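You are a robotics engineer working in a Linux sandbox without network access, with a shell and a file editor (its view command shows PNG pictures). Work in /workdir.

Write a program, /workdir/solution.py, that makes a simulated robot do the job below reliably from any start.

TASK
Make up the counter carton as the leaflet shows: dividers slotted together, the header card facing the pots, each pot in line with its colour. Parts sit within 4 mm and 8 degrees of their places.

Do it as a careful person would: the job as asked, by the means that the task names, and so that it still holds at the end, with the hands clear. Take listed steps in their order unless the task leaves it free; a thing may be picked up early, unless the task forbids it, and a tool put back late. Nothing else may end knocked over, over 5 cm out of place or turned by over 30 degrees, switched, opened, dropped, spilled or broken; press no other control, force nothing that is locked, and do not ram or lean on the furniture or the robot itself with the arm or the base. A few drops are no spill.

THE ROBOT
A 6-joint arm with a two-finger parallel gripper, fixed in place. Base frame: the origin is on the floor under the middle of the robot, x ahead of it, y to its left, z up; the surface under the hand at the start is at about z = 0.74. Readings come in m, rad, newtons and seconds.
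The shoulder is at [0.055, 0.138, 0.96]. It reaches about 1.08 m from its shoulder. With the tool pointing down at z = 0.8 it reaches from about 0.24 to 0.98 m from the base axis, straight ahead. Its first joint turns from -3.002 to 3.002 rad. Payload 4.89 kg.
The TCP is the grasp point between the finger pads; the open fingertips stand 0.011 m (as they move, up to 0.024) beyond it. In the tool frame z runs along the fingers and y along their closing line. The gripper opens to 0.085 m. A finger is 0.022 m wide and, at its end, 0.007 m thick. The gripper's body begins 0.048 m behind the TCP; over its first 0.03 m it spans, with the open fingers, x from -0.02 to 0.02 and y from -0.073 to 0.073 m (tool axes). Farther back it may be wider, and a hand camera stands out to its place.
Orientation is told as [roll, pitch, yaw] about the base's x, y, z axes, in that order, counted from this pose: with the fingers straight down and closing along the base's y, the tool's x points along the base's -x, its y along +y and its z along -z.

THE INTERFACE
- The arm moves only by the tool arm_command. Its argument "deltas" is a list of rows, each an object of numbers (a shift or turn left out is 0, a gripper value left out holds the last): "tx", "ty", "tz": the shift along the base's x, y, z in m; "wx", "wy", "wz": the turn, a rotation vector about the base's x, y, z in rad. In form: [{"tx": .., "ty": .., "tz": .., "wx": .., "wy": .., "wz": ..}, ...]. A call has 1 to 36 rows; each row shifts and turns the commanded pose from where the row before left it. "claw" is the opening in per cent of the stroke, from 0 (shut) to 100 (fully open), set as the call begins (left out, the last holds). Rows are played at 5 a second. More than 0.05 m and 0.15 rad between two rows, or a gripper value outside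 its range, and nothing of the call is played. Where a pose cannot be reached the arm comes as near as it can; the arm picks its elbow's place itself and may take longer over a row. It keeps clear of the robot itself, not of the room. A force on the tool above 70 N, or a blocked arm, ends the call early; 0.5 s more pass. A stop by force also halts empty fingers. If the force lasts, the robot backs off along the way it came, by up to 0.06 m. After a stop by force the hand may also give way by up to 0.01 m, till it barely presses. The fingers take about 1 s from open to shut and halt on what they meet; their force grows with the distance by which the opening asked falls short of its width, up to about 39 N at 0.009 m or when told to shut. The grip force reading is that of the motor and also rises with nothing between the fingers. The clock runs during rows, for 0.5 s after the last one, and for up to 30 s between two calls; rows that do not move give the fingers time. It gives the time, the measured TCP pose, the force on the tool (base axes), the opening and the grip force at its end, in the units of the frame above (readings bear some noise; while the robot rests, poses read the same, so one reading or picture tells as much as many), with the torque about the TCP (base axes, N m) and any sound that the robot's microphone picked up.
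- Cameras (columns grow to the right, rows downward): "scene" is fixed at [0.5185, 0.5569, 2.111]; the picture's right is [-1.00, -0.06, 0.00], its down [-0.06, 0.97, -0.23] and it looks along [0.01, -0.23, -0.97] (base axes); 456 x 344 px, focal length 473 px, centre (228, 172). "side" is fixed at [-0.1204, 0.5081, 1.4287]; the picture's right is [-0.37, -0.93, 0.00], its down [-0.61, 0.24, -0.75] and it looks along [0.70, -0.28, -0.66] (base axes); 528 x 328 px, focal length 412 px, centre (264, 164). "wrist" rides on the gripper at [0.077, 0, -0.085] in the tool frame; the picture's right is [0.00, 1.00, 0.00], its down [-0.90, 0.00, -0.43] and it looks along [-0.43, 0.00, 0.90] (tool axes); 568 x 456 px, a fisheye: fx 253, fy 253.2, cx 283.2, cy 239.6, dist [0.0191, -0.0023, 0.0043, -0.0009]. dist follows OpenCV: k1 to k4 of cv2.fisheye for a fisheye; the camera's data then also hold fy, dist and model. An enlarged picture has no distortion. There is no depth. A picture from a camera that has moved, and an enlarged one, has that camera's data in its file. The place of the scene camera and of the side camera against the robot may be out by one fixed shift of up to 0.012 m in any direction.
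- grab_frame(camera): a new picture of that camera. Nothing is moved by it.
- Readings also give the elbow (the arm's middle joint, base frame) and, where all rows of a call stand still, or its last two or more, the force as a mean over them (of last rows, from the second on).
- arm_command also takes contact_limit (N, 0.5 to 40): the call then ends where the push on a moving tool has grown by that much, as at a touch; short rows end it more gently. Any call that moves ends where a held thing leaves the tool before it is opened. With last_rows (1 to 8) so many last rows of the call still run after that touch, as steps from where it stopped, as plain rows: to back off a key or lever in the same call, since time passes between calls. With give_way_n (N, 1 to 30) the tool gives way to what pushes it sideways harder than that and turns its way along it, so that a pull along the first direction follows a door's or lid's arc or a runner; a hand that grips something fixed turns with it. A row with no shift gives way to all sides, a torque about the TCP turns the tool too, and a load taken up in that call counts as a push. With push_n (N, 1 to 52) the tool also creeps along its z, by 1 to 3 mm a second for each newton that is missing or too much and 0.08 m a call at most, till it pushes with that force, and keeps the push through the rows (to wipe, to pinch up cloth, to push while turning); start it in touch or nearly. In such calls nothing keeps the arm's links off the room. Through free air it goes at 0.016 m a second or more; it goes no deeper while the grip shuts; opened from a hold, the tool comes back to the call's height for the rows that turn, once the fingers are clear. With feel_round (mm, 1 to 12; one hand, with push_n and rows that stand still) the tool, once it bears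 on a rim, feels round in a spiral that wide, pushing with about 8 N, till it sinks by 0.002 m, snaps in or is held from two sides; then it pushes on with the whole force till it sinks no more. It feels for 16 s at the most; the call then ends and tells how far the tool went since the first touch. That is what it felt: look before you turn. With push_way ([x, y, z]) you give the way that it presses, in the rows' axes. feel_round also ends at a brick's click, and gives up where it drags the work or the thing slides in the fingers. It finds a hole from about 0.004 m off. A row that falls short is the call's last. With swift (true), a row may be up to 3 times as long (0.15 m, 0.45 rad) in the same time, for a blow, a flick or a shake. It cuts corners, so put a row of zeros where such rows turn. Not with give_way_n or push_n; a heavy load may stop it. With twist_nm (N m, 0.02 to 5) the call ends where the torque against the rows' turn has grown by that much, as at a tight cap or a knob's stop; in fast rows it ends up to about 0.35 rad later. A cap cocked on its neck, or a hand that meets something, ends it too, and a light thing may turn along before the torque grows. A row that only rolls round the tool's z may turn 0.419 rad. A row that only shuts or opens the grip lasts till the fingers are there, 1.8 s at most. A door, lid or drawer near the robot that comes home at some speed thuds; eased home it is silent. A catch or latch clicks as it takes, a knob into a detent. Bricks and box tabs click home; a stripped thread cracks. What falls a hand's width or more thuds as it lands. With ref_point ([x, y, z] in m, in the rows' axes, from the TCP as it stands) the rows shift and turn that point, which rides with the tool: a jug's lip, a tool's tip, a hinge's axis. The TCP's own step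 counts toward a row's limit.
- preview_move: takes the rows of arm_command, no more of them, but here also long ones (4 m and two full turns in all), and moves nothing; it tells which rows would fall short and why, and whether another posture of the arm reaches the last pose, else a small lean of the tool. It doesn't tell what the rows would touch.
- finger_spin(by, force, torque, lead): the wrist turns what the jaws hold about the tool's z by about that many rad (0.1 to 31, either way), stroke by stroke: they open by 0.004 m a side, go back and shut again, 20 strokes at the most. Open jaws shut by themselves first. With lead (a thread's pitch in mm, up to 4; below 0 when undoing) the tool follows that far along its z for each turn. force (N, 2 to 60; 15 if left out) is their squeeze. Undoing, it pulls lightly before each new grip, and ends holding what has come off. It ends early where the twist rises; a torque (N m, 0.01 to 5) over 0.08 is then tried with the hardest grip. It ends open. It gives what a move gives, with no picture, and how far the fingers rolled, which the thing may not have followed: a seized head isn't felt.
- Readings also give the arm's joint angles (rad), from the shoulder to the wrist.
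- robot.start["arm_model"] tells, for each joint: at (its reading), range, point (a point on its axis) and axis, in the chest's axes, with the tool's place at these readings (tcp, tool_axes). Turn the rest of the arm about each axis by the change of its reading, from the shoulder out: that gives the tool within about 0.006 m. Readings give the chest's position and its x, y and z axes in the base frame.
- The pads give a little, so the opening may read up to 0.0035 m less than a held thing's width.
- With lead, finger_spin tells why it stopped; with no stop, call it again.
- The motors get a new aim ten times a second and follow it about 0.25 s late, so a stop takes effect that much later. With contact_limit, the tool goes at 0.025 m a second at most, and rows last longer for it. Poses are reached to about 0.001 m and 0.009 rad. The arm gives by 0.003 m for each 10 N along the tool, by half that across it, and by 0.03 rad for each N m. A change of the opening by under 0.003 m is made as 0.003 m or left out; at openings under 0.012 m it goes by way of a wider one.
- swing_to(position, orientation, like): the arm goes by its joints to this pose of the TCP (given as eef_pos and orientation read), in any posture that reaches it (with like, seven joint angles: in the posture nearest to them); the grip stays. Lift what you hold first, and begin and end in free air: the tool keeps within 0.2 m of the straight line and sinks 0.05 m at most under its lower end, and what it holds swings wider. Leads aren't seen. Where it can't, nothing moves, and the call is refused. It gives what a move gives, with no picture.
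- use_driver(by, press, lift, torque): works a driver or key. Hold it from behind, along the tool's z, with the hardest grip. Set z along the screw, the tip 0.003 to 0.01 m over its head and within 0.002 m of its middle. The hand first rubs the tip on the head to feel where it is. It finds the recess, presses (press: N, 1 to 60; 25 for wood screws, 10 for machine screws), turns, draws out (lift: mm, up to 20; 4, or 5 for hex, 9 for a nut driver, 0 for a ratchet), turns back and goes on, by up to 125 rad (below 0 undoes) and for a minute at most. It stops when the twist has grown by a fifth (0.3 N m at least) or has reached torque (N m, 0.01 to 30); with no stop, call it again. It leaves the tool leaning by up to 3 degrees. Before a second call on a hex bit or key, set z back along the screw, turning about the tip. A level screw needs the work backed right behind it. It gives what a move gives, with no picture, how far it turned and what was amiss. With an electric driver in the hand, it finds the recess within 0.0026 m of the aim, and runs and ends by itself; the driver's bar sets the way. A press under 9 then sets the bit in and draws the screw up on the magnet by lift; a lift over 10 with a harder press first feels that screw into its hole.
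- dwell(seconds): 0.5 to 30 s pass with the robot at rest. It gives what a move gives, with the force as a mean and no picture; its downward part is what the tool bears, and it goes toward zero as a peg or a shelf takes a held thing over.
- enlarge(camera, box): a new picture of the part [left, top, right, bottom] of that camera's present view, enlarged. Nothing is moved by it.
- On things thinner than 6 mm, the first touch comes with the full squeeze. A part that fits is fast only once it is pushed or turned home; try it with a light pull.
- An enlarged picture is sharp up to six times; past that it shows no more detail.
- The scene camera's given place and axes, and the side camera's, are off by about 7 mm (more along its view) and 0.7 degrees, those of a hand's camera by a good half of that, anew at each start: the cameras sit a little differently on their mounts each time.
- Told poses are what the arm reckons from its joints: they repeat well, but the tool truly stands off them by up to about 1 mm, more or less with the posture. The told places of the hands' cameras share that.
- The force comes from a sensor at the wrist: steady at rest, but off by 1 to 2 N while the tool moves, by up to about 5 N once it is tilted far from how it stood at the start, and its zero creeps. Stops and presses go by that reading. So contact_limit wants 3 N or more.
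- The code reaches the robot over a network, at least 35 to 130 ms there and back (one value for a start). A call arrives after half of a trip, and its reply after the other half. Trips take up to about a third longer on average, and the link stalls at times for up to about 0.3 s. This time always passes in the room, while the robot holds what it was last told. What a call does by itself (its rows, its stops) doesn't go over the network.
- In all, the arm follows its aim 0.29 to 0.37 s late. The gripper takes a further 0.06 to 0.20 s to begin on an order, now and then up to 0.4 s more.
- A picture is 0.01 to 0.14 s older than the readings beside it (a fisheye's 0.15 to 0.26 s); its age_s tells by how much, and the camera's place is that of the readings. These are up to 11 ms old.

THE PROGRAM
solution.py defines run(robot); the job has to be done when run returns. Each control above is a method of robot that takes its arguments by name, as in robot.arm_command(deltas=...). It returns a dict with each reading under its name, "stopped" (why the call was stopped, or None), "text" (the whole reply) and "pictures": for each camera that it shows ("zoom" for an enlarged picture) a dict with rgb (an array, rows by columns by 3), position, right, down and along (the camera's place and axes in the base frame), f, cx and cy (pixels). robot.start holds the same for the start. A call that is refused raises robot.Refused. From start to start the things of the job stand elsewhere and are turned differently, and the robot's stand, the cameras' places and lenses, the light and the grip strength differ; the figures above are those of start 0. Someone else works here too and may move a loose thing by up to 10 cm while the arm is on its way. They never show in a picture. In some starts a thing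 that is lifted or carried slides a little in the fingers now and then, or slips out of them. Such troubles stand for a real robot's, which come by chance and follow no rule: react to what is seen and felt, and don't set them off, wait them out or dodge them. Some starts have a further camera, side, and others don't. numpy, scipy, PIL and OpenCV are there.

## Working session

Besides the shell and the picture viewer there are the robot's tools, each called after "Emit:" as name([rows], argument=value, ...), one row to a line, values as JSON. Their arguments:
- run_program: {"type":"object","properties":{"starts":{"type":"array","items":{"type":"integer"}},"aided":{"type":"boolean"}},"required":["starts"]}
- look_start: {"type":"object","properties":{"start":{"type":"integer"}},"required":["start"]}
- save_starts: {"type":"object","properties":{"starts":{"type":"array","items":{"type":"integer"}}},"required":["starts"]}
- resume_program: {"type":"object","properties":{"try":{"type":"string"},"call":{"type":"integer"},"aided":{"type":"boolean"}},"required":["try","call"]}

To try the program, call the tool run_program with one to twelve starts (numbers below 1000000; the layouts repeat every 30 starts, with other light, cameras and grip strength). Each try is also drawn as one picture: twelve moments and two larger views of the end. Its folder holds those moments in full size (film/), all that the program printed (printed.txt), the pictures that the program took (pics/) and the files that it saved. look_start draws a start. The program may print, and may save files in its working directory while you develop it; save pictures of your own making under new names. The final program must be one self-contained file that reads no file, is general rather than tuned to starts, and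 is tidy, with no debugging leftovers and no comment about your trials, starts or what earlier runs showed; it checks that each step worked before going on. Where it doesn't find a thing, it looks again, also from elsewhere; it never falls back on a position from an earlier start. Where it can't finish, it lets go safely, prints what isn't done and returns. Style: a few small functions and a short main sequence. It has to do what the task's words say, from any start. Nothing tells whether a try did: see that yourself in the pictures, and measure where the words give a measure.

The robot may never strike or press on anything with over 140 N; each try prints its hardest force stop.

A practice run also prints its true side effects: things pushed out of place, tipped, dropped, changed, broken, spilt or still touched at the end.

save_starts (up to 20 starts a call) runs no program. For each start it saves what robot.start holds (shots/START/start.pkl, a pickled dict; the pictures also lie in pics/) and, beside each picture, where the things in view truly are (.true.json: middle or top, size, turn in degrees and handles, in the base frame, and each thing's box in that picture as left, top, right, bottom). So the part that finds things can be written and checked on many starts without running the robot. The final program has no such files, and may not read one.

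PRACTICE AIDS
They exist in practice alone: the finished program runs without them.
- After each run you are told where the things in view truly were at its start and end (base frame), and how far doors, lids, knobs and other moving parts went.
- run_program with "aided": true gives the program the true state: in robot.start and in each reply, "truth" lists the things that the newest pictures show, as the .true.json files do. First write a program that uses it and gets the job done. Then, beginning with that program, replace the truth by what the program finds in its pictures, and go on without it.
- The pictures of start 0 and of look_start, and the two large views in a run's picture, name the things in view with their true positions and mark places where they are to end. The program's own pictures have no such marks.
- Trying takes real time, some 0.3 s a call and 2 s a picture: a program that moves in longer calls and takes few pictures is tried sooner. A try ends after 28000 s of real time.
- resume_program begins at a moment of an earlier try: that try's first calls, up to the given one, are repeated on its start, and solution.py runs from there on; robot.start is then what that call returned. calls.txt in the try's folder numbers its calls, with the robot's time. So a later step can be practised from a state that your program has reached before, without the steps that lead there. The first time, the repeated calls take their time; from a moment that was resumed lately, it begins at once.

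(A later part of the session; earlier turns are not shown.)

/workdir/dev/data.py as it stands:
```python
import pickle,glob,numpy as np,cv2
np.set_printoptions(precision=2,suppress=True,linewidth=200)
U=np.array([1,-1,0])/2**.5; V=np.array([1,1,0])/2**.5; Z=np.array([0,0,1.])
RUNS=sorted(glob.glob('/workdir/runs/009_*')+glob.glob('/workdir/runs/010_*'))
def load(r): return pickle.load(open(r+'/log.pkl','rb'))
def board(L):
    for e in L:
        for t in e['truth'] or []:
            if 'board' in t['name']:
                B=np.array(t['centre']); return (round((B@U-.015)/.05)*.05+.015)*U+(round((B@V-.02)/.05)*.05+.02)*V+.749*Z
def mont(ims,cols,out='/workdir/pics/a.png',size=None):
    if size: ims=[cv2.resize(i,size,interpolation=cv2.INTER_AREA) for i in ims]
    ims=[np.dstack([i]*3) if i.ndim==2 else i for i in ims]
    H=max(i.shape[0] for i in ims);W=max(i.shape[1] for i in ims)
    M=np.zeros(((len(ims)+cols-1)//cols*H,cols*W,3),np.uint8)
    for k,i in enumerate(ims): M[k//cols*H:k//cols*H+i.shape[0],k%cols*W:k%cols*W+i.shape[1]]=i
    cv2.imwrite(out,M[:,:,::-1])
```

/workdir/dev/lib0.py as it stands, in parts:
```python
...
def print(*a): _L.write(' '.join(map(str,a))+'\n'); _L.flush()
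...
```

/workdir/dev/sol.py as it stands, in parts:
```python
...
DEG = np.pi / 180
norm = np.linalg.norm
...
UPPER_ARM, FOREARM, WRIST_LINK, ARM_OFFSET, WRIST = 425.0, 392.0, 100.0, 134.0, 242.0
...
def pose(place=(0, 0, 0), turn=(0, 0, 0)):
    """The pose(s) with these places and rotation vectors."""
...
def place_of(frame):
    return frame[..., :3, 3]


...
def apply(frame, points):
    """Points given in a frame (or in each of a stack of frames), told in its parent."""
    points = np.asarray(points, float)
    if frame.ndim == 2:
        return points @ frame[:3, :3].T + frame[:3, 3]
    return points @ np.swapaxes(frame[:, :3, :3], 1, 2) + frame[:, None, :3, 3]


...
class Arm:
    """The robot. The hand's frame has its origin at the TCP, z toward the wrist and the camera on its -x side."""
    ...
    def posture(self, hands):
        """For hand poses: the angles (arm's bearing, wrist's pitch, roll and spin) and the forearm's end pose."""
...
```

```bash
cd /workdir/dev && cat src/55_plan.py src/60_cards.py
```

```text
# ---------------------------------------------------------------- planning

class Site:
    """What is known of the work place: the carton's pose, the pots, where cards stand, and grips that failed."""

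    GROUND = [((-2000, -2000, -100), (2000, 2000, -BOARD_THICK)), ((*BOARD[0], -100), (*BOARD[1], 0))]
    BOXES = [((-84, -72, 0), (-81, 79, WALL_TOP)), ((81, -72, 0), (84, 79, WALL_TOP)),      # the carton's walls,
             ((-84, -72, 0), (84, -69, WALL_TOP)), ((-84, 69, 0), (84, 79, WALL_TOP)),
             ((-84, 76, 0), (84, 79, BACK_TOP)), ((*CARTON[0], 0), (*CARTON[1], FLOOR)),    # its back and floor,
             ((-95, -35, 0), (-84, 35, 14)), ((84, -35, 0), (95, 35, 14)),                  # its stops
             ((-50, -83, 0), (50, -72, 14)), ((-50, 79, 0), (50, 90, 14)),
             ((560, -400, -100), (900, 400, 100))]                                          # other people's things
    BOXES += [((x - 7, y - 6, 0), (x + 7, y + 6, 20 if x == RACK_SLOTS[-1] else 12))
              for x, y in product(RACK_SLOTS, RACK_ROWS)]

    def __init__(self, carton):
        self.carton, self.pots, self.failed = carton, [], []
        self.cards = [(carton @ pose((x, np.mean(RACK_ROWS), card.height), 90 * DEG * Z), card)
                      for x, card in zip(RACK_SLOTS, [LONG] * 4 + [HEADER])]    # the most that the rack may hold

    def forget_card(self, frame):
        del self.cards[np.argmin([norm(place_of(other - frame)) for other, _ in self.cards])]

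    def height(self, points):
        return np.min([box_distance(apply(inverse(self.carton), points), *box) for box in self.GROUND], 0)

    def distance(self, points):
        """From the nearest thing that stands on the table, the leaflet behind the board included."""
        local = apply(inverse(self.carton), points)
        leaflet = apply(inverse(pose((0, 170, -BOARD_THICK), 62 * DEG * X)), local)
        nearest = box_distance(leaflet, (-330, 0, -300), (330, 330, 0))
        for box in self.BOXES:
            nearest = np.minimum(nearest, box_distance(local, *box))
        for frame, card in self.cards:
            size = np.array([card.length, CARD_THICK, card.height]) / 2
            nearest = np.minimum(nearest, box_distance(apply(inverse(frame), points) + size * Z, -size, size))
        for pot in self.pots:
            x, y, z = np.moveaxis(apply(inverse(pot.pose), points), -1, 0)
            size = np.array([LID_RADIUS, POT_HALF])
            nearest = np.minimum(nearest, box_distance(np.stack([np.hypot(x, y), z], -1), -size, size))
        return nearest


def hand_spheres(opening):
    """The open hand and the space between its fingertips, as spheres: middles and radii."""
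    half, tip = opening / 2, -(FINGERTIP if opening > 30 else SHUT_TIP)
    side = [(x, half + y, tip + 0.5, 0.5) for x in (-10.5, 10.5) for y in (0.5, 6.5)]
    side += [(x, half + radius, tip + z, radius) for x in (-7.5, 7.5) for z, radius in ((11, 4.5), (26, 6))]
    side += [(0, half + 4, tip + 4, 4), (0, half + 12, tip + 47, 15), (0, 44 + half / 4, 55, 20)]
    side += [(x, half * y, tip + 3, 2) for x in (-7.5, 7.5) for y in (0.25, 0.75)]
    body = [(0, 0, 66, 20), (0, 0, 110, 44), (0, 0, 170, 44), (-84, 0, 98, 30), (0, 0, WRIST, 64), (0, 0, WRIST + 45, 64)]
    spheres = np.concatenate([side, np.multiply(side, (1, -1, 1, 1)), body])
    return spheres[:, :3], spheres[:, 3]


def hand_costs(arm, site, hands, opening):
    """How awkward it is to come to these poses along the fingers; infinite where it can't be done."""
    costs = np.full(len(hands), np.inf)
    able = hands[:, 2, 2] > np.cos(58 * DEG)
    able &= arm.can_travel(hands) & arm.can_travel(hands @ pose(HOVER * Z))
    if able.any():
        hands, (middles, radii) = hands[able], hand_spheres(opening)
        angles, forearms = arm.posture(hands)
        points = np.concatenate([apply(hands, middles), apply(forearms, [0 * Y, ARM_OFFSET * Y])], 1)
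        radii = np.append(radii, (58, 58))
        room, height = (np.array([site.distance(points), site.height(points)]) - radii) / (1 + radii / 20)
        awkward = (np.sum(np.exp(-room / 3), 1) + np.sum(np.exp(-height / 3), 1) / 3 + 0.1 * abs(angles[:, 3])
                   + 4 * angle_between(axis_of(hands), Z) ** 2 + 5 * abs(hands[:, 2, 1])
                   + ramp(norm(place_of(forearms) - arm.shoulder, axis=1), ARM_SPAN - 25, ARM_SPAN))
        for failed in site.failed:
            awkward += 2 * ramp(norm(apply(hands - failed, middles), axis=-1).mean(1), 25, 0)
        costs[able] = np.where(np.minimum(room, height).min(1) > 0.5, awkward, np.inf)
    return costs


def grasps(stations, depths, rolls, leans):
    """Hand poses in a pot's frame: along its axis, deep in the fingers, round its axis and leaning from its lid."""
    station, depth, roll, lean = np.array(list(product(stations, depths, rolls, leans)), float).T[..., None]
    return pose(station * Z, roll * DEG * Z) @ pose(turn=lean * DEG * Y) @ pose(depth * Z)


def plan_grasp(arm, site, pot, opening):
    """The hand's pose in the pot's frame: as near as it can come to a grip on the lid from above."""
    options = grasps((23, 0, -18), (11, 16), range(0, 360, 5), range(-145, 146, 5))
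    lean, station = angle_between(axis_of(options), Z), apply(options, [-11 * Z])[:, 0, 2]
    costs = hand_costs(arm, site, pot.pose @ options, opening) + 6 * lean + abs(station - 23) / 20
    if np.isinf(costs.min()):
        raise Setback(f"the hand can't get at a {pot.colour} pot")
    return options[costs.argmin()]


def plan_rest(arm, site, grasp, cell):
    """Where the held pot goes: into the cell if the grip suits, else onto the board, fit for a better grip."""
    if cell is not None and axis_of(grasp)[2] > np.cos(8 * DEG) and site.distance(place_of(cell)) > LID_RADIUS - 2:
        costs = hand_costs(arm, site, cell @ spins(3) @ grasp, NARROW)
        if np.isfinite(costs.min()):
            return cell @ spins(3)[costs.argmin()]
    feet = site.carton @ pose(np.mgrid[-300:360:25, -170:90:25, :1].reshape(3, -1).T)
    room = site.distance(place_of(feet) + 10 * Z)
    roll = pose(turn=np.arctan2(grasp[0, 1], grasp[1, 1]) * Z)
    for attitude, needs, leans in ((pose(POT_HALF * Z), 30, [0]), (LYING @ roll, 42, (-45, 45)),
                                   (LYING @ roll @ spins(180)[1], 42, (-45, 45))):
        rests = (feet[room > needs, None] @ spins(20) @ attitude).reshape(-1, 4, 4)
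        costs = hand_costs(arm, site, rests @ grasp, WIDE) + np.repeat(100 / room[room > needs], 18)
        costs += np.min([hand_costs(arm, site, rests @ inverse(roll) @ again, WIDE)
                         for again in grasps([23], [13], [0], leans)], 0)
        if np.isfinite(costs.min()):
            return rests[costs.argmin()]
    raise Trouble("there is no room to put a pot down")


# ---------------------------------------------------------------- cards

def face_outline(card, eye):
    """Top edge and both ends of the face that looks at the eye."""
    x, y, low = card.length / 2, np.copysign(CARD_THICK / 2, eye[1]), 10 - card.height
    return np.concatenate([edge((4 - x, y, 0), (x - 4, y, 0), Z, 20),
                           edge((-x, y, -5), (-x, y, low), -X, 20), edge((x, y, -5), (x, y, low), X, 20)])


def top_outline(card, _):
    """Both sides of the top edge."""
    x, y = card.length / 2 - 4, CARD_THICK / 2
    return np.concatenate([edge((-x, side * y, 0), (x, side * y, 0), side * Y, 40) for side in (-1, 1)])


def darkness(view):
    return -np.log(view.rgb[..., 0] + 60)


def print_shows(view, frames):
    """For headers at these poses: near 1 where the red label is on the left and the yellow one on the right."""
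    patch = np.array([(x, 0, z) for x in (34, 52, 70) for z in (-41, -57)])
    left, right = (np.log(sample(view.rgb, view.project(apply(frames, patch * (side, 1, 1)))) + 8) for side in (-1, 1))
    return ramp(left @ (1, -1, 0), 0.2, 0.35).mean(-1) * ramp(right @ (-1, 2, -1), 0.1, 0.25).mean(-1)


def slots_show(view, frame, card):
    """For a divider at this pose: near 1 if its slots are seen where they should be, near -1 if it is upside down."""
    marks = np.concatenate([np.linspace(*card.mark, 3) * (side, 1, 1) for side in (-1, 1)])
    points = np.stack([marks, -card.height * Z - marks]) - CARD_THICK / 2 * Y
    rgb = np.log(sample(view.rgb, view.project(apply(frame, [points + x * X for x in (0, -5, 5)]))) + 8)
    return ramp(norm(rgb[1:] - rgb[0], axis=-1).min(0), 0.06, 0.3).mean(1) @ (1, -1)


def spot_card(view, carton, card, span):
    """The rough pose of the nearest such card that stands in that stretch of the rack, or None."""
    x, y = np.mgrid[span[0]:span[1]:1.5, -130:130:2.5].reshape(2, -1)
    frames = carton @ pose(np.stack([x, y, 0 * x + card.height], 1), 90 * DEG * Z)
    outline, image = face_outline(card, -Y)[::2], darkness(view)
    inside, outside = (sample(image, view.project(apply(frames, outline[:, 0] + by * outline[:, 2]))) for by in (-3, 3))
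    scores = ramp(inside - outside, 0.02, 0.2).reshape(len(frames), 3, -1).mean(2).min(1)
    good = scores > max(0.4, 0.7 * scores.max())
    return frames[np.argmax(scores * (x > x[good].max() - 15))] if good.any() else None


def find_card(arm, carton, card, span=(-420, -100)):
    """The pose of a card that stands the right way up in that stretch of the rack, or None."""
    for eye in ((-40, -25, 330), (-150, 30, 380), (-100, -80, 280)):
        view = arm.look(carton @ pose(eye, 90 * DEG * Z), apply(carton, (-250, 0, 60)), 200)
        frame = spot_card(view, carton, card, span)
        if frame is None:
            continue
        views = [arm.look(frame @ pose((0, side, 215)), apply(frame, -20 * Z), 130)
                 for side in (-35 - card.height, 35 + card.height)]
        frame, _, share = fit_outline(views, [darkness(view) for view in views], frame,
                                      partial(face_outline, card), (5, 5, 2, 0.02, 0, 0.05), (4, 2, 1, 1))
        for view, face in zip(views, frame @ spins(180)):
            signs = print_shows(view, face) if card is HEADER else slots_show(view, face, card)
            DBG(share, signs)
            if share > 0.5 and signs > 0.25:
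                return face
    return None


def grip_card(arm, carton, frame):
    """Grips a card in the rack by its top edge and gives its pose in the hand."""
    facing = spins(180)[int(axis_of(frame, 0) @ axis_of(carton, 1) < 0)]
    level = pose(place_of(frame), turn_of(frame @ facing) * Z)
    arm.jaws(17)
    arm.travel(level @ pose(36 * Z))
    if arm.feel(level @ pose(CARD_GRIP * Z), 6):
        raise Setback("the fingers met something beside a card")
    along, _, down = place_of(inverse(arm.hand) @ frame)
    pinch(arm)
    return pose((along, 0, down)) @ facing


def pinch(arm):
    arm.jaws(0)
    if not arm.holds(CARD_THICK):
        raise Setback("the fingers missed a card")


def line_up(arm, goal, held, card):
    """Comes at goal from other sides until the card's lower corners are where they should be."""
    corners = apply(held, [(side * card.length / 2, 0, -card.height) for side in (-1, 1)])
    for allowed in np.arange(0.4, 1.0, 0.04):
        arm.go(goal)
        if np.abs(apply(inverse(goal) @ arm.hand, corners) - corners)[:, :2].max() < allowed:
            return
        arm.go(goal @ pose(RANDOM.uniform(-2, 2, 3) + 2 * Z, RANDOM.uniform(-0.02, 0.02, 3)))
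    arm.go(goal)


def insert_card(arm, card, held, seat, depth):
    """Carries the held card low to a slot of that depth, feels it in and presses it home; tells whether it went in."""
    above = seat @ pose(CARRY * Z) @ inverse(held)
    if arm.aim[2, 3] < above[2, 3] - 5:
        arm.go(at_height(arm.aim, above[2, 3]), 10)
    arm.go(above, 25)
    for along, across in ((0, 0), (1.3, 0), (-1.3, 0), (0, 1), (0, -1), (2.6, 0), (-2.6, 0)):
        home = seat @ pose((along, across, 0)) @ inverse(held)
        line_up(arm, home @ pose((depth + 18) * Z), held, card)
        arm.feel(home @ pose(-3 * Z), 5, 3)
        if not arm.holds(CARD_THICK):
            raise Setback(f"the {card.name} slipped")
        if arm.hand[2, 3] - home[2, 3] < 0.7 * depth:
            return True
        arm.go(home @ pose((depth + 18) * Z))
    return False


def card_seated(arm, card, seat):
    """Tells whether the card is seen to stand at its seat, the header with its print to the front."""
    sides = (-170, -70) if card is HEADER else (-50, 50)
    views = [arm.look(seat @ pose((0, side, 215)), apply(seat, -20 * Z), 130) for side in sides]
    outline, sign = (face_outline, 1) if card is HEADER else (top_outline, -1)
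    found, _, share = fit_outline(views, [sign * darkness(view) for view in views], seat,
                                  partial(outline, card), (1, 5, 10, 0.02, 0.1, 0.05), (5, 2, 1, 1))
    off = apply(found - seat, np.outer((-0.5, 0.5), card.length * X))
    DBG(share, inverse(seat) @ found, print_shows(views[0], seat))
    if card is HEADER and print_shows(views[0], seat) < 0.25:
        return False
    return share > 0.45 and norm(off, axis=1).max() < 6 and off[:, 2].max() < 3.5


def rack_slot(carton, frame, card):
    """Where a card that leans in the rack would stand if it were straight."""
    x, y, _ = apply(inverse(carton) @ frame, -card.height * Z)
    return carton @ pose((x, y, card.height), 90 * DEG * Z)
```

```bash
cd /workdir/dev && cat src/62_fallen.py
```

```text
# ---------------------------------------------------------------- finding a fallen card

def straight_edges(view, known):
    """The picture's straight edges, longest first, and a map of their directions as doubled-angle phasors.

    The known lines in space are left out of the map.
    """
    layers = np.clip(16 * np.sqrt(view.rgb), 0, 255).astype(np.uint8)
    found = [cv2.createLineSegmentDetector(0, 0.8, 0.6, 0.8).detect(layers[..., k].copy())[0] for k in (0, 2)]
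    segments = np.concatenate([np.zeros((0, 1, 4))] + [part for part in found if part is not None]).reshape(-1, 2, 2)
    runs = (segments[:, 1] - segments[:, 0]) @ (1, 1j)
    order = np.argsort(abs(runs))[np.sum(abs(runs) < 10):]
    strokes = list(zip(segments[order], (runs / abs(runs))[order] ** 2)) + [(line, 0j) for line in view.project(known)]
    phasors = np.zeros(view.rgb.shape[:2] + (2,), np.float32)
    for ends, phasor in strokes:
        cv2.line(phasors, *(16 * ends).astype(int).tolist(), (phasor.real, phasor.imag), 5 if phasor else 11, shift=4)
    return segments[order[::-1]], cv2.GaussianBlur(phasors, (0, 0), 1.5)


def edge_support(view, phasors, points, tangents):
    """For points of straight edges in space: near 1 where the picture has an edge that runs the same way."""
    pixels = view.project(points)
    runs = unit(view.project(points + tangents) - pixels) @ (1, -1j)
    return ramp((sample(phasors, pixels) @ (1, 1j) * runs ** 2).real, 0.2, 1) * view.shows(pixels)


def edges_in_space(views, edges):
    """Frames whose x axes lie on the long edges that several views agree on."""
    heights = TABLE_Z + np.mgrid[0:175:3, 0:175:3].reshape(2, -1).T
    frames, merits = [], []
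    for view, (segments, _) in zip(views, edges):
        for ends in segments[:40]:
            rays = np.array([view.ray(end) for end in ends])
            start, end = place_of(view.camera) + (heights - view.camera[2, 3]).T[..., None] * (rays / rays[:, 2:])[:, None]
            points, tangents = np.linspace(start, end, 5), unit(end - start)
            support = np.mean([edge_support(other, phasors, points, tangents)
                               for other, (_, phasors) in zip(views, edges) if other is not view], (0, 1))
            best = np.argmax(support * (abs(norm(end - start, axis=1) - 100) < 70))
            frames.append(pose(points[2, best], swing(X, tangents[best])))
            merits.append(support[best])
    return np.array(frames)[np.array(merits) > 0.45]


def card_border(card):
    """A card's two long edges and its two ends."""
    x, low = card.length / 2, -card.height
    lines = [((8 - x, 0, z), (x - 8, 0, z)) for z in (0, low)] + [((end, 0, -6), (end, 0, low + 6)) for end in (-x, x)]
    return np.concatenate([edge(*line, Y, 6) for line in lines])


def face_scores(view, frames, card, facing):
    """How well the colour fits the faces of cards at these poses, and how well slots or labels lie where they should."""
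    face = [(x * card.length, 0, z * card.height) for x in (-0.42, -0.3, 0, 0.3, 0.42) for z in (-0.2, -0.8)]
    marks = np.concatenate([np.linspace(*card.mark, 3) * (side, 1, 1) for side in (-1, 1)])
    points = np.concatenate([face, marks, -card.height * Z - marks])
    rgb = np.log(sample(view.rgb, view.project(apply(frames, points))) + 8)
    odd = norm(rgb - np.median(rgb[:, :10], 1, keepdims=True), axis=-1)
    colour = np.mean((ramp(odd, 0.7, 0.3) * ramp(abs(rgb @ (1, 0, -1) - np.log(card.warmth)), 0.35, 0.2))[:, :10], 1)
    if card is HEADER:
        colour = np.where(facing < 0, print_shows(view, frames), colour)
    return colour, np.mean(ramp(odd[:, 10:16], 0.1, 0.4) - ramp(odd[:, 16:], 0.1, 0.4), 1)


def card_scores(views, edges, frames, card):
    """How well cards at these poses explain the views: about 1 for a true card."""
    border, sums, weights = card_border(card), 0, 0.01
    tangents = apply(frames, border[:, 1]) - place_of(frames)[:, None]
    for view, (_, phasors) in zip(views, edges):
        facing = np.sum(unit(place_of(view.camera) - place_of(frames)) * axis_of(frames, 1), 1)
        faces = frames @ pose(np.outer(np.sign(facing), CARD_THICK / 2 * Y))
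        support = edge_support(view, phasors, apply(faces, border[:, 0]), tangents).reshape(len(frames), 4, -1).mean(2)
        weight = ramp(abs(facing), 0.1, 0.5)
        sums, weights = sums + weight * [*support.T, *face_scores(view, faces, card, facing)], weights + weight
    *sides, colour, marks = sums / weights
    return (np.sqrt(sides).mean(0) ** 2 + 0.3 * marks) * (0.1 + 0.9 * colour)


def match_card(views, site, card, last):
    """The likeliest pose of a loose card, however it lies, and its score. Of equals it takes the one turned like last."""
    walls = [((-82, y, z), (82, y, z)) for y, z in ((-70, WALL_TOP), (70, WALL_TOP), (77, BACK_TOP))]
    walls += [((x, -70, WALL_TOP), (x, 70, WALL_TOP)) for x in (-82, 82)]
    tops = [apply(frame, np.outer((-0.5, 0.5), kind.length * X)) for frame, kind in site.cards]
    edges = [straight_edges(view, [*apply(site.carton, walls), *tops]) for view in views]
    middle = pose(-card.height / 2 * Z)

    def best_of(frames):
        able = apply(frames, card_border(card)[:, 0])[..., 2].min(1) > TABLE_Z - 4
        for other, kind in site.cards:
            local = inverse(other @ pose(-kind.height / 2 * Z)) @ frames @ middle
            able &= (norm(place_of(local) * (0.3, 1, 0.5), axis=1) > 7) | (abs(local[:, 1, 1]) < 0.95)
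        scores = np.zeros(len(frames))
        if able.any():
            alike = axis_of(frames[able], 0) @ axis_of(last, 0) + frames[able, 2, 2]
            scores[able] = card_scores(views, edges, frames[able], card) + 0.03 * alike
        return scores.max(), frames[scores.argmax()]

    rolls = pose(turn=np.outer(np.arange(0, 2 * np.pi, 6 / card.height), X))
    guesses = (rolls[:, None] @ pose(np.outer(np.arange(-45, 46, 5), X))).reshape(-1, 4, 4)
    found = [(0, last)] + [best_of(line @ guesses) for line in edges_in_space(views, edges)]
    for spread in (3, 2, 2, 1, 1, 0.5, 0.5):
        jolts = pose(*RANDOM.normal(0, spread, (2, 150, 3)) / [[(1, 1, 1)], [(card.height / 2, 80, 80)]])
        jolts[:4] = pose(turn=np.pi * np.eye(4, 3))
        found = sorted(found, key=lambda pair: -pair[0])[:12]
        found = [best_of(frame @ middle @ jolts @ inverse(middle)) for _, frame in found]
    return max(found, key=lambda pair: pair[0])


def find_fallen(arm, site, card, last):
    """Looks all round the place where the hand last had the card, then round places beside it."""
    arm.jaws(STROKE)
    found = []
    for offset in ((0, 0), (-90, 0), (60, -70), (0, 90)):
        x, y = np.clip(place_of(inverse(site.carton) @ last)[:2] + offset, (-420, -200), (150, 80))
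        target = site.carton @ pose((x, y, 30), 90 * DEG * Z)
        leans = 36 * DEG * axis_of(pose(turn=15 * DEG * Z) @ spins(60), 0)
        eyes = target @ pose(turn=leans) @ pose(370 * Z, 13 * DEG * Y)
        views = [arm.look(eye, place_of(target), 200) for eye in eyes]
        found.append(match_card(views, site, card, last))
        score, frame = max(found, key=lambda pair: pair[0])
        DBG(*found[-1])
        if score > 0.8 - 0.07 * len(found):
            return frame
    raise Trouble(f"the {card.name} fell and was not found again")


# ---------------------------------------------------------------- picking up a fallen card

def card_side(card, side):
    """A frame in the middle of one of a card's edges with z outward, and the card's width and height from there.

    Side 0 is the top edge, 1 and -1 are the ends, 2 is the bottom edge.
    """
    wide, tall = (card.height, card.length) if side % 2 else (card.length, card.height)
    return pose(-card.height / 2 * Z, side * 90 * DEG * Y) @ pose(tall / 2 * Z), wide, tall


def edge_grip(along, depth, slant):
    """The hand's pose in the frame of a card's side, with the fingertips that deep on its faces."""
    return pose(along * X - depth * Z, slant * DEG * Y) @ pose(SHUT_TIP * Z)


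def plan_pinch(arm, site, frame, card):
    """The best way to take a loose card by its faces, or None.

    The jaws may be skewed against a card that lies low: one finger then goes under its edge and tips it up.
    """
    plans = []
    for turned, side, opening in product(frame @ spins(180), (0, 1, -1, 2), (24, 15)):
        rim, wide, _ = card_side(card, side)
        options = product(np.linspace(-1, 1, 11) * (wide / 2 - 8), (5, 9, 14), (-40, -20, 0, 20, 40), range(-42, 43, 6))
        options = [option for option in options if option[1] * abs(np.tan(option[3] * DEG)) < opening - 10]
        along, depth, slant, skew = np.array(options).T[..., None]
        grips, off_middle = edge_grip(along, depth, slant), (opening / 2 - 2) * np.clip(-skew / 30, -1, 1)
        hands = turned @ rim @ pose(turn=skew * DEG * X) @ pose(off_middle * Y) @ grips
        costs = hand_costs(arm, site, hands, opening) + 3 * abs(side) + 120 / opening
        costs += (abs(along) / 30 + 40 / depth + abs(slant) / 20 + abs(skew) / 4)[:, 0]
        best = costs.argmin()
        plans.append(Pinch(costs[best], hands[best], opening, axis_of(turned @ rim), side, grips[best]))
    return min((plan for plan in plans if np.isfinite(plan.cost)), key=lambda plan: plan.cost, default=None)


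def plan_nudge(arm, site, frame, card):
    """How shut fingers best slide a card to the board's edge: the hand's pose beside the card, and the push."""
    middle, border = apply(frame, -card.height / 2 * Z), apply(frame, card_border(card)[:, 0])
    plans = []
    for side in range(4):
        rim = frame @ card_side(card, side)[0]
        way = -unit(axis_of(rim) * (1, 1, 0))
        route = np.outer(range(0, 400, 2), way)
        route = route[box_distance(apply(inverse(site.carton), middle + route)[:, :2], *BOARD) < -7]
        blocked = np.any(site.distance(route[:, None] + border + 3 * Z) < 0)
        tip = pose(place_of(rim) - 15 * way, np.arctan2(-way[0], way[1]) * Z)
        for spin, aside in product(spins(180), (0, -9, 9)):
            hands = tip @ spin @ edge_grip(aside, 0, np.array([[0], [-15], [15]]))
            costs = hand_costs(arm, site, shifted(hands, 5 * Z), 0) + abs(aside) / 9
            costs += 6 * blocked + len(route) / 50 + 3 * way @ axis_of(site.carton, 1)
            plans.append((costs.min(), hands[costs.argmin()], way * max(2 * len(route) + 8, 14)))
    cost, hand, push = min(plans, key=lambda plan: plan[0])
    if np.isinf(cost):
        raise Setback(f"the hand can't get at the {card.name}")
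    return hand, push


def nudge_card(arm, site, frame, card):
    """Slides a card that lies too flat until part of it hangs over the board's edge; gives its new pose."""
    hand, push = plan_nudge(arm, site, frame, card)
    site.failed.append(shifted(hand, 5 * Z))
    arm.jaws(0)
    arm.travel(hand @ pose(HOVER * Z))
    if arm.feel(hand @ pose(-6 * Z), 4, 3):
        arm.go(shifted(arm.aim, Z))
    start = arm.hand
    arm.feel(shifted(arm.aim, push), 6, 5)
    arm.go(shifted(arm.aim, -4 * unit(push)))
    return shifted(frame, place_of(arm.hand - start))


def scoop_card(arm, plan):
    """Comes at the card's edge in the card's own plane, a little higher after each touch; pinches it and lifts it."""
    arm.jaws(plan.opening)
    near = shifted(plan.hand, 14 * plan.outward)
    arm.travel(near @ pose(40 * Z), HIGH_Z)
    touches = int(arm.feel(near))
    while arm.feel(shifted(plan.hand, 1.5 * touches * Z), 5, 3):
        touches += 1
        if touches > 3:
            raise Setback("the fingers met something beside a card")
        arm.go(shifted(arm.aim, 1.5 * Z + 3 * plan.outward))
    arm.jaws(0)
    arm.go(shifted(arm.aim, 100 * Z), 8)
    pinch(arm)


def plan_stand(arm, site, card, side, grip, regrip):
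    """Where the held card is stood, that side up, so that the hand has room for both grips; best in a free slot.

    Gives the frame of that side, and whether it is in the rack.
    """
    _, wide, tall = card_side(card, side)
    slots = list(product(RACK_SLOTS[-1:] if card is HEADER else RACK_SLOTS[:-1], (-25, -48, -72), (90, 270)))
    x, y, yaw = np.transpose(slots + list(product(range(-320, 320, 30), (-130, -25, 70), range(0, 360, 30))))
    racked = (np.arange(len(x)) < len(slots)) & (wide > np.ptp(RACK_ROWS))
    tops = site.carton @ pose(np.column_stack([x, y, 0 * x + tall]), np.outer(yaw, DEG * Z))
    feet = apply(tops, np.linspace((-wide / 2, 0, 8 - tall), (wide / 2, 0, 8 - tall), 20))
    room = site.distance(feet + 25 * racked[:, None, None] * Z).min(1)
    costs = hand_costs(arm, site, tops @ grip, 14) + np.where(racked, -y / 25, 6 + 4 * ramp(room, 40, 10))
    costs += np.where(racked & (side == 0), 0, hand_costs(arm, site, tops @ regrip, 14))
    costs[(room < 10) | ~arm.reaches(at_height(tops @ grip, TURN_Z))] = np.inf
    if np.isinf(costs.min()):
        raise Setback(f"there is no room to stand the {card.name} up")
    return tops[costs.argmin()], racked[costs.argmin()]


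def right_card(arm, site, card, side, grip):
    """Stands the held card up and slides the loosened fingers round it, edge by edge, until it is upright in the rack.

    Gives its pose there.
    """
    for _ in range(5):
        rim, wide, tall = card_side(card, side)
        step = -np.sign(side)
        regrip = edge_grip(step * (wide / 2 - 12), 12, 45 * step)
        top, racked = plan_stand(arm, site, card, side, grip, regrip)
        arm.travel(shifted(top @ grip, CARRY * Z), TURN_Z)
        insert_card(arm, card._replace(length=wide, height=tall), inverse(grip), top, RACK_DEPTH)
        arm.set_down()
        if racked and not side:
            arm.let_go(14)
            return top
        arm.jaws(12)
        arm.go(shifted(arm.aim, -6 * Z))
        arm.go(top @ regrip, 8)
        pinch(arm)
        side += step
        grip = inverse(card_side(card, side)[0]) @ rim @ regrip
    raise Setback(f"the {card.name} could not be brought to the rack")


def recover_card(arm, site, card, slot, last):
    """Gets a card that came from that slot and was lost near last back into the rack; gives its pose there."""
    for _ in range(12):
        x = place_of(inverse(site.carton) @ slot)[0]
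        racked = find_card(arm, site.carton, card, (x - 6, x + 6))
        if racked is not None:
            return racked
        if not site.pots:
            survey(arm, site)
        last = find_fallen(arm, site, card, last)
        plan = plan_pinch(arm, site, last, card)
        try:
            if plan is None:
                last = nudge_card(arm, site, last, card)
            else:
                site.failed.append(plan.hand)
                scoop_card(arm, plan)
                last = slot = right_card(arm, site, card, plan.side, plan.grip)
        except Setback as setback:
            DBG(str(setback))
            last = arm.hand
            arm.come_free()
    raise Trouble(f"the {card.name} fell and could not be stood up again")


# ---------------------------------------------------------------- packing cards

def take_stock(arm, site, card):
    """Finds the next such card in the rack; gives its pose and its slot."""
    racked = find_card(arm, site.carton, card)
    if racked is None:
        raise Trouble(f"no {card.name} stands in the rack")
    site.forget_card(racked)
    return racked, rack_slot(site.carton, racked, card)


def pack_card(arm, site, card, x, y):
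    """Takes a card from the rack to its seat in the carton."""
    yaw = 90 * DEG * (card is SHORT)
    site.carton = measure_carton(arm, site.carton, yaw)
    racked, slot = take_stock(arm, site, card)
    for _ in range(6):
        seat = site.carton @ pose((x, y, FLOOR + card.height), yaw * Z)
        try:
            held = grip_card(arm, site.carton, racked)
            if not insert_card(arm, card, held, seat, WALL_TOP - FLOOR):
                insert_card(arm, card, held, slot @ pose(turn=turn_of(held)), RACK_DEPTH)
            arm.let_go(14)
        except Setback as setback:
            DBG(str(setback))
            arm.come_free()
        last = arm.hand
        if card_seated(arm, card, seat):
            site.cards.append((seat, card))
            return
        racked = recover_card(arm, site, card, slot, last)
        site.carton = measure_carton(arm, site.carton, yaw)
    raise Trouble(f"the {card.name} would not go into its place")


def slide_header(arm, site):
    """Draws the header half out of the rack, where it would be in the hand's way."""
    racked, slot = take_stock(arm, site, HEADER)
    aside = slot @ pose((80 - place_of(inverse(site.carton) @ slot)[1]) * X)
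    try:
        grip_card(arm, site.carton, racked)
        arm.go(slot @ pose((CARD_GRIP + 2) * Z))
        arm.feel(aside @ pose((CARD_GRIP + 2) * Z), 10, 5)
    except Setback as setback:
        DBG(str(setback))
    arm.come_free()
    site.cards.append((recover_card(arm, site, HEADER, aside, aside), HEADER))
    return norm(place_of(site.cards[-1][0] - aside)) < 12
```

```bash
cd /workdir/dev && cat src/70_potsteps.py src/90_main.py; cat hook.py drop2.py build.sh
```

```text
# ---------------------------------------------------------------- packing pots

def note_pots(site, views, middle, radius):
    """Replaces what is known of the pots within radius of middle by what the views show."""
    spots = np.mgrid[-330:600:7, -270:300:7].reshape(2, -1).T.astype(float)
    spots = spots[norm(spots - apply(inverse(site.carton), middle)[:2], axis=1) < radius + 35]
    found = [pot for colour in COLOURS for pot in find_pots(views, site.carton, colour, spots)
             if apart(pot, middle) < radius + 10]
    site.pots = found + [pot for pot in site.pots if apart(pot, middle) > radius
                         and all(apart(pot, place_of(new.pose)) > 25 for new in found)]


def apart(pot, place):
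    return norm((place_of(pot.pose) - place)[:2])


def survey(arm, site):
    """Looks the whole work place over, each time from slightly other places."""
    arm.jaws(STROKE)
    views = []
    for x, y in ((-120, -70), (80, 10), (220, -130), (400, -110), (330, 60)):
        eye = site.carton @ pose(RANDOM.uniform(-25, 25, 3) + (x, y, 330), 75 * DEG * Z)
        views.append(arm.look(eye, apply(eye, -330 * Z)))
    note_pots(site, views, place_of(site.carton), 1000)


def inspect(arm, site, place):
    """Looks closely at the pots round a place."""
    arm.jaws(STROKE)
    facing = pose(place, np.arctan2(*(place - arm.shoulder)[1::-1]) * Z)
    note_pots(site, [arm.look(facing @ pose((x, y, 220)), place) for x, y in ((20, -85), (-100, 0), (20, 85))], place, 100)


def refit(arm, site, pot):
    """The pot as the hand's camera shows it now, or None."""
    view = arm.picture()
    frame, _, share = fit_outline([view], [tint(view, pot.colour, site.carton)[..., 0]], pot.pose, pot_outline,
                                  resting_slack(pot.pose), (7, 4, 2, 2))
    DBG(share)
    return pot._replace(pose=frame) if share > 0.3 and apart(pot, place_of(frame)) < 6 else None


def pick_pot(arm, site, pot):
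    """Grips and lifts the pot; gives the hand's pose in its frame."""
    opening = NARROW if box_distance(place_of(inverse(site.carton) @ pot.pose)[:2], *CARTON) < 0 else WIDE
    grasp = plan_grasp(arm, site, pot, opening)
    site.failed.append(pot.pose @ grasp)
    arm.travel(pot.pose @ grasp @ pose(HOVER * Z))
    arm.jaws(opening)
    pot = refit(arm, site, pot)
    if pot is None:
        raise Setback("a pot is not where it was")
    arm.go(pot.pose @ grasp @ pose(45 * Z))
    if arm.feel(pot.pose @ grasp, 5, 5):
        if norm(place_of(arm.hand - pot.pose @ grasp)) > 6:
            raise Setback("the fingers met something beside a pot")
        arm.go(arm.aim @ pose(2 * Z))
    pot = refit(arm, site, pot) or pot
    along, _, down = place_of(inverse(arm.hand) @ pot.pose)
    arm.jaws(POT_SQUEEZE)
    if not arm.holds(2 * BODY_RADIUS):
        raise Setback("the fingers missed a pot")
    arm.go(shifted(arm.aim, 60 * Z), 15)
    site.failed.pop()
    return pose(turn=turn_of(grasp)) @ pose((-along, 0, -down))


def lower_pot(arm, rest, grasp):
    """Sets the held pot down, unless it meets something on the way; tells whether it did."""
    hand = rest @ grasp
    arm.travel(shifted(hand, 80 * Z))
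    arm.feel(shifted(hand, -6 * Z))
    if arm.hand[2, 3] - hand[2, 3] > 20 and arm.holds(2 * BODY_RADIUS):
        return False
    arm.let_go(NARROW)
    return True


def move_pot(arm, site, pot, cell):
    """Takes a pot to the cell, or a step nearer to that; gives the place where it is to be looked for."""
    grasp = pick_pot(arm, site, pot)
    for _ in range(5):
        rest = plan_rest(arm, site, grasp, cell)
        if lower_pot(arm, rest, grasp):
            return place_of(rest)
        site.pots.append(Pot(None, rest, 0))
    raise Trouble("a pot could not be set down")


def sits(pot, colour, cell):
    return (pot.colour == colour and norm(place_of(pot.pose - cell)) < 3
            and angle_between(axis_of(pot.pose), Z) < 6 * DEG)


def pack_pots(arm, site):
    survey(arm, site)
    for _ in range(30):
        cells = [(colour, site.carton @ pose((COLUMN_PITCH * (column - 1), ROW_PITCH * row, FLOOR + POT_HALF)))
                 for column, colour in enumerate(COLOURS) for row in (1, 0, -1)]
        empty = [cell for cell in cells if not any(sits(pot, *cell) for pot in site.pots)]
        if not empty:
            return
        colour, cell = empty[0]
        spare = [pot for pot in site.pots if pot.colour and not any(sits(pot, *other) for other in cells)
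                 and (pot.colour == colour or apart(pot, place_of(cell)) < 35)]
        try:
            if not spare:
                raise Setback(f"no {colour} pot is in sight")
            pot = min(spare, key=lambda pot: apart(pot, place_of(cell)))
            site.pots = [other for other in site.pots if other is not pot]
            place = move_pot(arm, site, pot, cell if pot.colour == colour else None)
            in_cell = norm(place - place_of(cell)) < 1
            inspect(arm, site, apply(site.carton, POT_HALF * Z) if in_cell else place)
        except Setback:
            arm.come_free()
            survey(arm, site)
    raise Trouble("not every pot is in its cell")


# ---------------------------------------------------------------- the job

def clear_rack(arm, site):
    if not any(slide_header(arm, site) for _ in range(3)):
        raise Trouble("the header card could not be drawn aside")


STEPS = (("the back long divider", pack_card, LONG, 0, ROW_PITCH / 2),
         ("drawing the header aside", clear_rack),
         ("the front long divider", pack_card, LONG, 0, -ROW_PITCH / 2),
         ("the right short divider", pack_card, SHORT, COLUMN_PITCH / 2, 0),
         ("the left short divider", pack_card, SHORT, -COLUMN_PITCH / 2, 0),
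         ("the pots", pack_pots),
         ("the header card", pack_card, HEADER, 0, POCKET))


def run(robot):
    arm, to_do = Arm(robot), list(STEPS)
    try:
        site = Site(calibrate(arm))
        arm.room = site.distance
        while to_do:
            _, step, *details = to_do[0]
            step(arm, site, *details)
            del to_do[0]
        print("The carton is made up.")
    except (Trouble, robot.Refused) as trouble:
        arm.come_free()
        print(f"Stopped: {trouble}. Not done: {', '.join(name for name, *_ in to_do)}.")
    arm.move(at_height(arm.aim, max(arm.aim[2, 3], HIGH_Z)), 40)


# ================= dev hook
import pickle as _pk, time as _t, traceback as _tb
_LOG=[]; _F=open('log.txt','w'); _S={'r':None,'truth':None}
np.set_printoptions(precision=2,suppress=True,linewidth=200)
def _p(*a): _F.write(' '.join(map(str,a))+'\n'); _F.flush()
class _Proxy:
    def __init__(s,r): s.r=r; s.start=r.start; s.Refused=r.Refused; s.n=0; _S['r']=r.start; _S['truth']=r.start.get('truth'); _S['p']=s
    def __getattr__(s,name):
        def f(**kw):
            r=getattr(s.r,name)(**kw); s.n+=1; _S['truth']=r.get('truth') or _S['truth']
            if 'eef_pos' in r: _S['r']=r
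            q=_S['r']
            for k,pic in (r.get('pictures') or {}).items():
                _LOG.append(dict(tag='/'.join(_STK),cam=k,n=s.n,pic=pic,pos=q['eef_pos'],ori=q['orientation'],gap=q['finger_gap'],truth=r.get('truth'))); _p('  '*len(_STK),f'#{s.n} pic{len(_LOG)-1}',k)
            if name=='arm_command' and (r['stopped'] or 'claw' in kw or 'contact_limit' in kw or 'sound' in r['text'] or 'heard' in r['text'] or 'out of reach' in r['text']):
                _p('  '*len(_STK),f'#{s.n}',{k:round(v,1) for k,v in kw.items() if k!='deltas'},_loc(1000*np.array(r['eef_pos'])),'F',r['wrist_force'],'gap',r['finger_gap'],str(r['stopped'])[:60],[l for l in r['text'].split('\n') if 'out of reach' in l or 'sound' in l or 'heard' in l] or '')
            return r
        return f
def _loc(p):
    c=_S.get('C'); return np.round(apply(inverse(c),p) if c is not None else p,1)
def _fmt(x):
    if isinstance(x,np.ndarray) and x.shape==(4,4):
        l=inverse(_S['C'])@x if 'C' in _S and x[2,3]>400 else x
        return f'<{np.round(place_of(l),1)} {np.round(turn_of(l)/DEG,1)}>'
    if isinstance(x,Card): return x.name
    if isinstance(x,np.integer): return str(x)
    if isinstance(x,Pot):
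        l=inverse(_S['C'])@x.pose; T=[t for t in _S['truth'] or [] if x.colour in t['name']]
        t=min(T,key=lambda t:norm(1000*np.array(t['centre'])-place_of(x.pose))) if T else None
        e=f" err{np.round(place_of(l)-_loc(1000*np.array(t['centre'])))} t{t['tilt']}" if t else ''
        return f'{x.colour}{np.round(place_of(l),1)} tilt{angle_between(axis_of(l),Z)/DEG:.0f} s{x.score:.2f}{e}'
    if isinstance(x,(list,tuple)): return '('+', '.join(filter(None,map(_fmt,x)))+')'
    if isinstance(x,(float,np.floating)): return f'{x:.2f}'
    if isinstance(x,(str,int,bool,np.bool_)) or x is None or (isinstance(x,np.ndarray) and x.size<8): return str(x)
    return ''
_STK=[]
def DBG(*a): _p("  "*len(_STK),"dbg",_fmt(a))
def _wrap(n):
    f=globals()[n]
    def g(*a,**k):
        _p('  '*len(_STK),'>',n,_fmt(a),'#%d'%_S['p'].n); _STK.append(n); t=_t.process_time()
        try: r=f(*a,**k)
        except Exception as e: _STK.pop(); _p('  '*len(_STK),'!',n,repr(e)); raise
        _STK.pop()
        if n=='calibrate':
            U=np.array([1,-1,0])/2**.5; V=np.array([1,1,0])/2**.5; B=place_of(r)
            _S['C']=pose((round((B@U-15)/50)*50+15)*U+(round((B@V-65)/50)*50+65)*V+749*Z,-45*DEG*Z); _S['cal']=(r,a[0].mount,_S['C'])
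        _p('  '*len(_STK),'<',n,_fmt(r),f'{_t.process_time()-t:.1f}s')
        if n in('inspect','survey'):
            for q in a[1].pots:
                if q.colour and (n=='survey' or apart(q,a[2])<110): _p('  '*len(_STK),'    =',_fmt(q))
        if n=='find_fallen':
            _LOG[-1]['drop']=(a[2].name,[(f,c.name) for f,c in a[1].cards],a[3],r,[tuple(p) for p in a[1].pots])
            m=apply(r,-a[2].height/2*Z); t=min([t for t in _S['truth'] or [] if a[2].name in t['name']],key=lambda t:norm(1000*np.array(t['centre'])-m),default=None)
            _p('  '*len(_STK),'FOUND',a[2].name,_loc(m),round(angle_between(axis_of(r),Z)/DEG),t and ('err',np.round(_loc(m)-_loc(1000*np.array(t['centre']))).tolist(),t['tilt']))
        for c in a:
            if isinstance(c,Card): _p('  '*len(_STK),'  true',[(_loc(1000*np.array(t['centre'])).tolist(),t['yaw'],t['tilt']) for t in _S['truth'] or [] if c.name in t['name'] or 'counter' in t['name']])
        return r
    globals()[n]=g
for _n in 'calibrate measure_carton find_card grip_card insert_card card_seated pack_card slide_header inspect survey pick_pot put_pot held_pot plan_grasp plan_rest lower_pot refit move_pot find_fallen plan_pinch plan_nudge plan_stand nudge_card scoop_card right_card recover_card'.split():
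    if _n in globals(): _wrap(_n)
STEPS=tuple((s[0],globals()[s[1].__name__])+s[2:] for s in STEPS)
_run=run
def run(robot):
    try: _run(_Proxy(robot))
    except Exception: print(_tb.format_exc()[-200:]); _p(_tb.format_exc())
    finally: _p('clock',_S['r']['clock']); _pk.dump(dict(log=_LOG,cal=_S.get('cal')),open('log.pkl','wb'))


import os
_R = np.random.default_rng(int.from_bytes(os.urandom(4), 'big')); _N = {}
_ins = insert_card
def insert_card(arm, card, held, seat, depth):
    key = tuple(np.round(_loc(place_of(seat)) / 20))
    if depth > 30 and _N.get(key, 0) < _DROPS[card.name]:
        _N[key] = _N.get(key, 0) + 1
        above = seat @ pose(CARRY * Z) @ inverse(held)
        arm.go(at_height(arm.aim, above[2, 3]), 10)
        P = arm.path(above, 20); i = int(_R.uniform(0, 0.85) * (len(P) - 2))
        arm.go(P[i], 25); arm.asked = 10
        arm.move(P[min(i + 2, len(P) - 1)], 25, claw=12.0); _p('DROPPED', card.name, i, len(P))
        raise Setback('test drop')
    return _ins(arm, card, held, seat, depth)
_DROPS = {'long divider': 2, 'short divider': 2, 'header card': 3}
STEPS = tuple(s for s in STEPS if s[0] != 'the pots')
#!/bin/bash
cd /workdir/dev; cat src/*.py > sol.py
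if [ "$1" = dev ]; then cat sol.py hook.py > ../solution.py; fi
if [ "$1" = final ]; then cp sol.py ../solution.py; fi
```

```bash
cd /workdir && grep -r -B6 "robot's body" runs/02[5-7]_*/log.txt | cut -c1-260 | grep -E "body|plan_pinch|plan_stand" | head -30; cat dev/ed.py; cat dev/t10.py; cat dev/rep.py; cat dev/rec2.py
```

```text
runs/027_start5/log.txt-     > plan_pinch (<[-130.9  -13.2    0.4] [-87.1 -87.9  55.9]>, short divider) #496
runs/027_start5/log.txt-     < plan_pinch (34.67, <[-103.4  -89.2   33.5] [49.8 -4.5 21.3]>, 24, [-0.7  -0.71  0.  ], 1, <[19.2  0.  17.6] [ 0. 20.  0.]>) 0.6s
runs/027_start5/log.txt:       #498 {} [ -96.1 -132.   169.3] F [0.0, 0.4, -0.8] gap 0.0243 None ["out of reach, approached as far as the arm can: row 16 (row 16: the arm would meet the robot's body; short by 0.004 m and 0.017 rad)"]
runs/027_start5/log.txt:     #500 {} [ -96.6 -134.9  171.2] F [0.0, 0.6, -1.0] gap 0.0313 None ["out of reach, approached as far as the arm can: row 1 (row 1: the arm would meet the robot's body; short by 0.006 m and 0.0 rad)"]
runs/027_start7/log.txt-     > plan_pinch (<[-125.3 -203.7    0.8] [-66.4 -76.7  74. ]>, short divider) #796
runs/027_start7/log.txt-     < plan_pinch (34.68, <[ -85.8 -274.4   21.6] [48.3  1.6  8.3]>, 24, [-0.6 -0.8 -0. ], 1, <[11.  0. 19.] [0. 0. 0.]>) 0.4s
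runs/027_start7/log.txt:       #799 {} [ -80.7 -317.9  177.9] F [-2.2, -0.1, 1.0] gap 0.024 None ["out of reach, approached as far as the arm can: row 1 (row 1: the arm would meet the robot's body; short by 0.033 m and 0.0 rad)"]
runs/027_start7/log.txt:     #801 {} [ -80.7 -317.9  177.9] F [-2.2, -0.3, 1.3] gap 0.0307 None ["out of reach, approached as far as the arm can: row 1 (row 1: the arm would meet the robot's body; short by 0.011 m and 0.0 rad)"]
def sub(f,a,b,n=1):
    s=open('/workdir/dev/src/'+f).read(); assert a in s,(f,a); open('/workdir/dev/src/'+f,'w').write(s.replace(a,b,n))
def cut(f,a,b,new):
    s=open('/workdir/dev/src/'+f).read(); i=s.index(a); j=s.index(b,i+1) if b else len(s); open('/workdir/dev/src/'+f,'w').write(s[:i]+new+s[j:])
from data import *
from sol import *
import time,sys
LAY=pickle.load(open('lay.pkl','rb'))
arm=Arm.__new__(Arm); arm.shoulder=np.array([60,0,960.])
for s in map(int,sys.argv[1:]):
    c,T=LAY[s]; site=Site(pose(c,-45*DEG*Z)); C=site.carton
    for t in T:
        if 'pot' in t['name']:
            l=apply(inverse(C),np.array(t['centre'])*1000)
            F=C@pose([*l[:2],30]) if t['tilt']<10 else C@pose([*l[:2],-9],(0 if l[0]>400 else 90)*DEG*Z)@LYING
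            site.pots.append(Pot(t['name'].split()[0],F,1))
    out=[];t0=time.time(); done=[]
    for k,col in enumerate(COLOURS):
        for y in (47,0,-47):
            cell=C@pose(((k-1)*55,y,34)); steps=[]
            pot=min([p for p in site.pots if p.colour==col and not any(p is d for d in done)],key=lambda p:norm(place_of(p.pose-cell)))
            for i in range(5):
                site.pots=[p for p in site.pots if p is not pot]
                try: g=plan_grasp(arm,site,pot,WIDE); rest=plan_rest(arm,site,g,cell)
                except Trouble as e: steps.append('FAIL '+str(e)); break
                h=pot.pose@g; a,f=arm.posture(h[None])
                steps.append(f"th{angle_between(axis_of(g),Z)/DEG:.0f} s{apply(g,-11*Z)[2]:.0f} tilt{angle_between(axis_of(h),Z)/DEG:.0f} roll{np.arcsin(h[2,1])/DEG:.0f} spin{a[0,3]/DEG:.0f} sp{norm(place_of(f[0])-arm.shoulder):.0f}")
                pot=Pot(col,rest,1); site.pots.append(pot)
                if norm(place_of(rest-cell))<1: done.append(pot); break
            if len(steps)>1 or 'FAIL' in steps[0]: out.append(' > '.join(steps[:-1] if 'th0' in steps[-1] else steps))
    print(s,f'{time.time()-t0:.0f}s',' | '.join(out),flush=True)
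import sys,re,glob,numpy as np
for r in sys.argv[1:]:
    T=open(r+'/log.txt').read().split('\n'); print('==',r,T[-2],'picks',sum('> pick_pot' in l for l in T))
    tries=[];ins=False;cur=''
    for l in T:
        if '> insert_card' in l: tries.append(0); ins=True
        elif 'insert_card' in l: ins=False
        elif ins and 'contact_limit' in l: tries[-1]+=1
        if l.startswith(' > '): cur=l[3:60]
        if 'left the' in l or l.startswith(' ! ') or 'heard' in l or 'seated (False' in l or 'seated False' in l or ('stopped in' in l and 'contact_limit' not in l): print('   ',cur,'|',re.sub(r' F \[.*?\]','',l.strip())[:130])
    print('    probes',tries)
import sys,re,subprocess
for r in sys.argv[1:]:
    o=subprocess.run(['python','/workdir/dev/rec.py',r],capture_output=True,text=True).stdout
    o=re.sub(r' ! (right_card|recover_card|pack_card|nudge_card) (\(\'there|Trouble|\(\'the hand)[^!\n]*','',o).replace(' seat:F rack:N\n','\n').replace('scooped','sc').replace(' ins:T',' I').replace("('err', ","e").replace('the fingers ','')
    B=o.split('\nDROPPED'); print(B[0].strip()); good=0
    for b in B[1:]:
        if b.strip().count('\n')<=1 and '!' not in b and 'ins:F' not in b: good+=1
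        else: print('D'+'\n'.join(l[:170] for l in b.rstrip().split('\n')[:7]))
    print('  first-go',good,'of',len(B)-1)
```

```bash
cd /workdir/dev && cat > t30.py <<'E'
from data import *
from sol import *
LAY=pickle.load(open('lay.pkl','rb'))
import glob
for s,p,t in ((5,[-96.1,-132,169.3],[49.8,-4.5,21.3]),(7,[-80.7,-317.9,177.9],[48.3,1.6,8.3])):
    st=pickle.load(open(f'/workdir/shots/{s}/start.pkl','rb'))
    arm=Arm.__new__(Arm); arm.shoulder=1000*np.add(st["chest position"], st["arm_model"]["point"][0])
    c,T=LAY[s]; C=pose(c,-45*DEG*Z); h=(C@pose(p,np.array(t)*DEG))[None]
    a,f=arm.posture(h); w=apply(h,[WRIST*Z])[:,0]
    print(arm.shoulder,a/DEG,place_of(f)-arm.shoulder,norm(place_of(f)-arm.shoulder),w-arm.shoulder,norm((w-arm.shoulder)[0,:2]))
E
python t30.py
```

```text
[ 60.    0.1 960. ] [[-22.18 -18.62  46.95  -8.22]] [[111.67 -45.52  82.91]] 146.34482129305388 [[250.    42.8  114.85]] 253.64025692990901
[ 60.    0.2 960.2] [[-13.67 -25.38  42.56 -32.53]] [[118.75 -28.87  84.88]] 148.79859945567017 [[238.2   79.99 127.75]] 251.27292504164475
```

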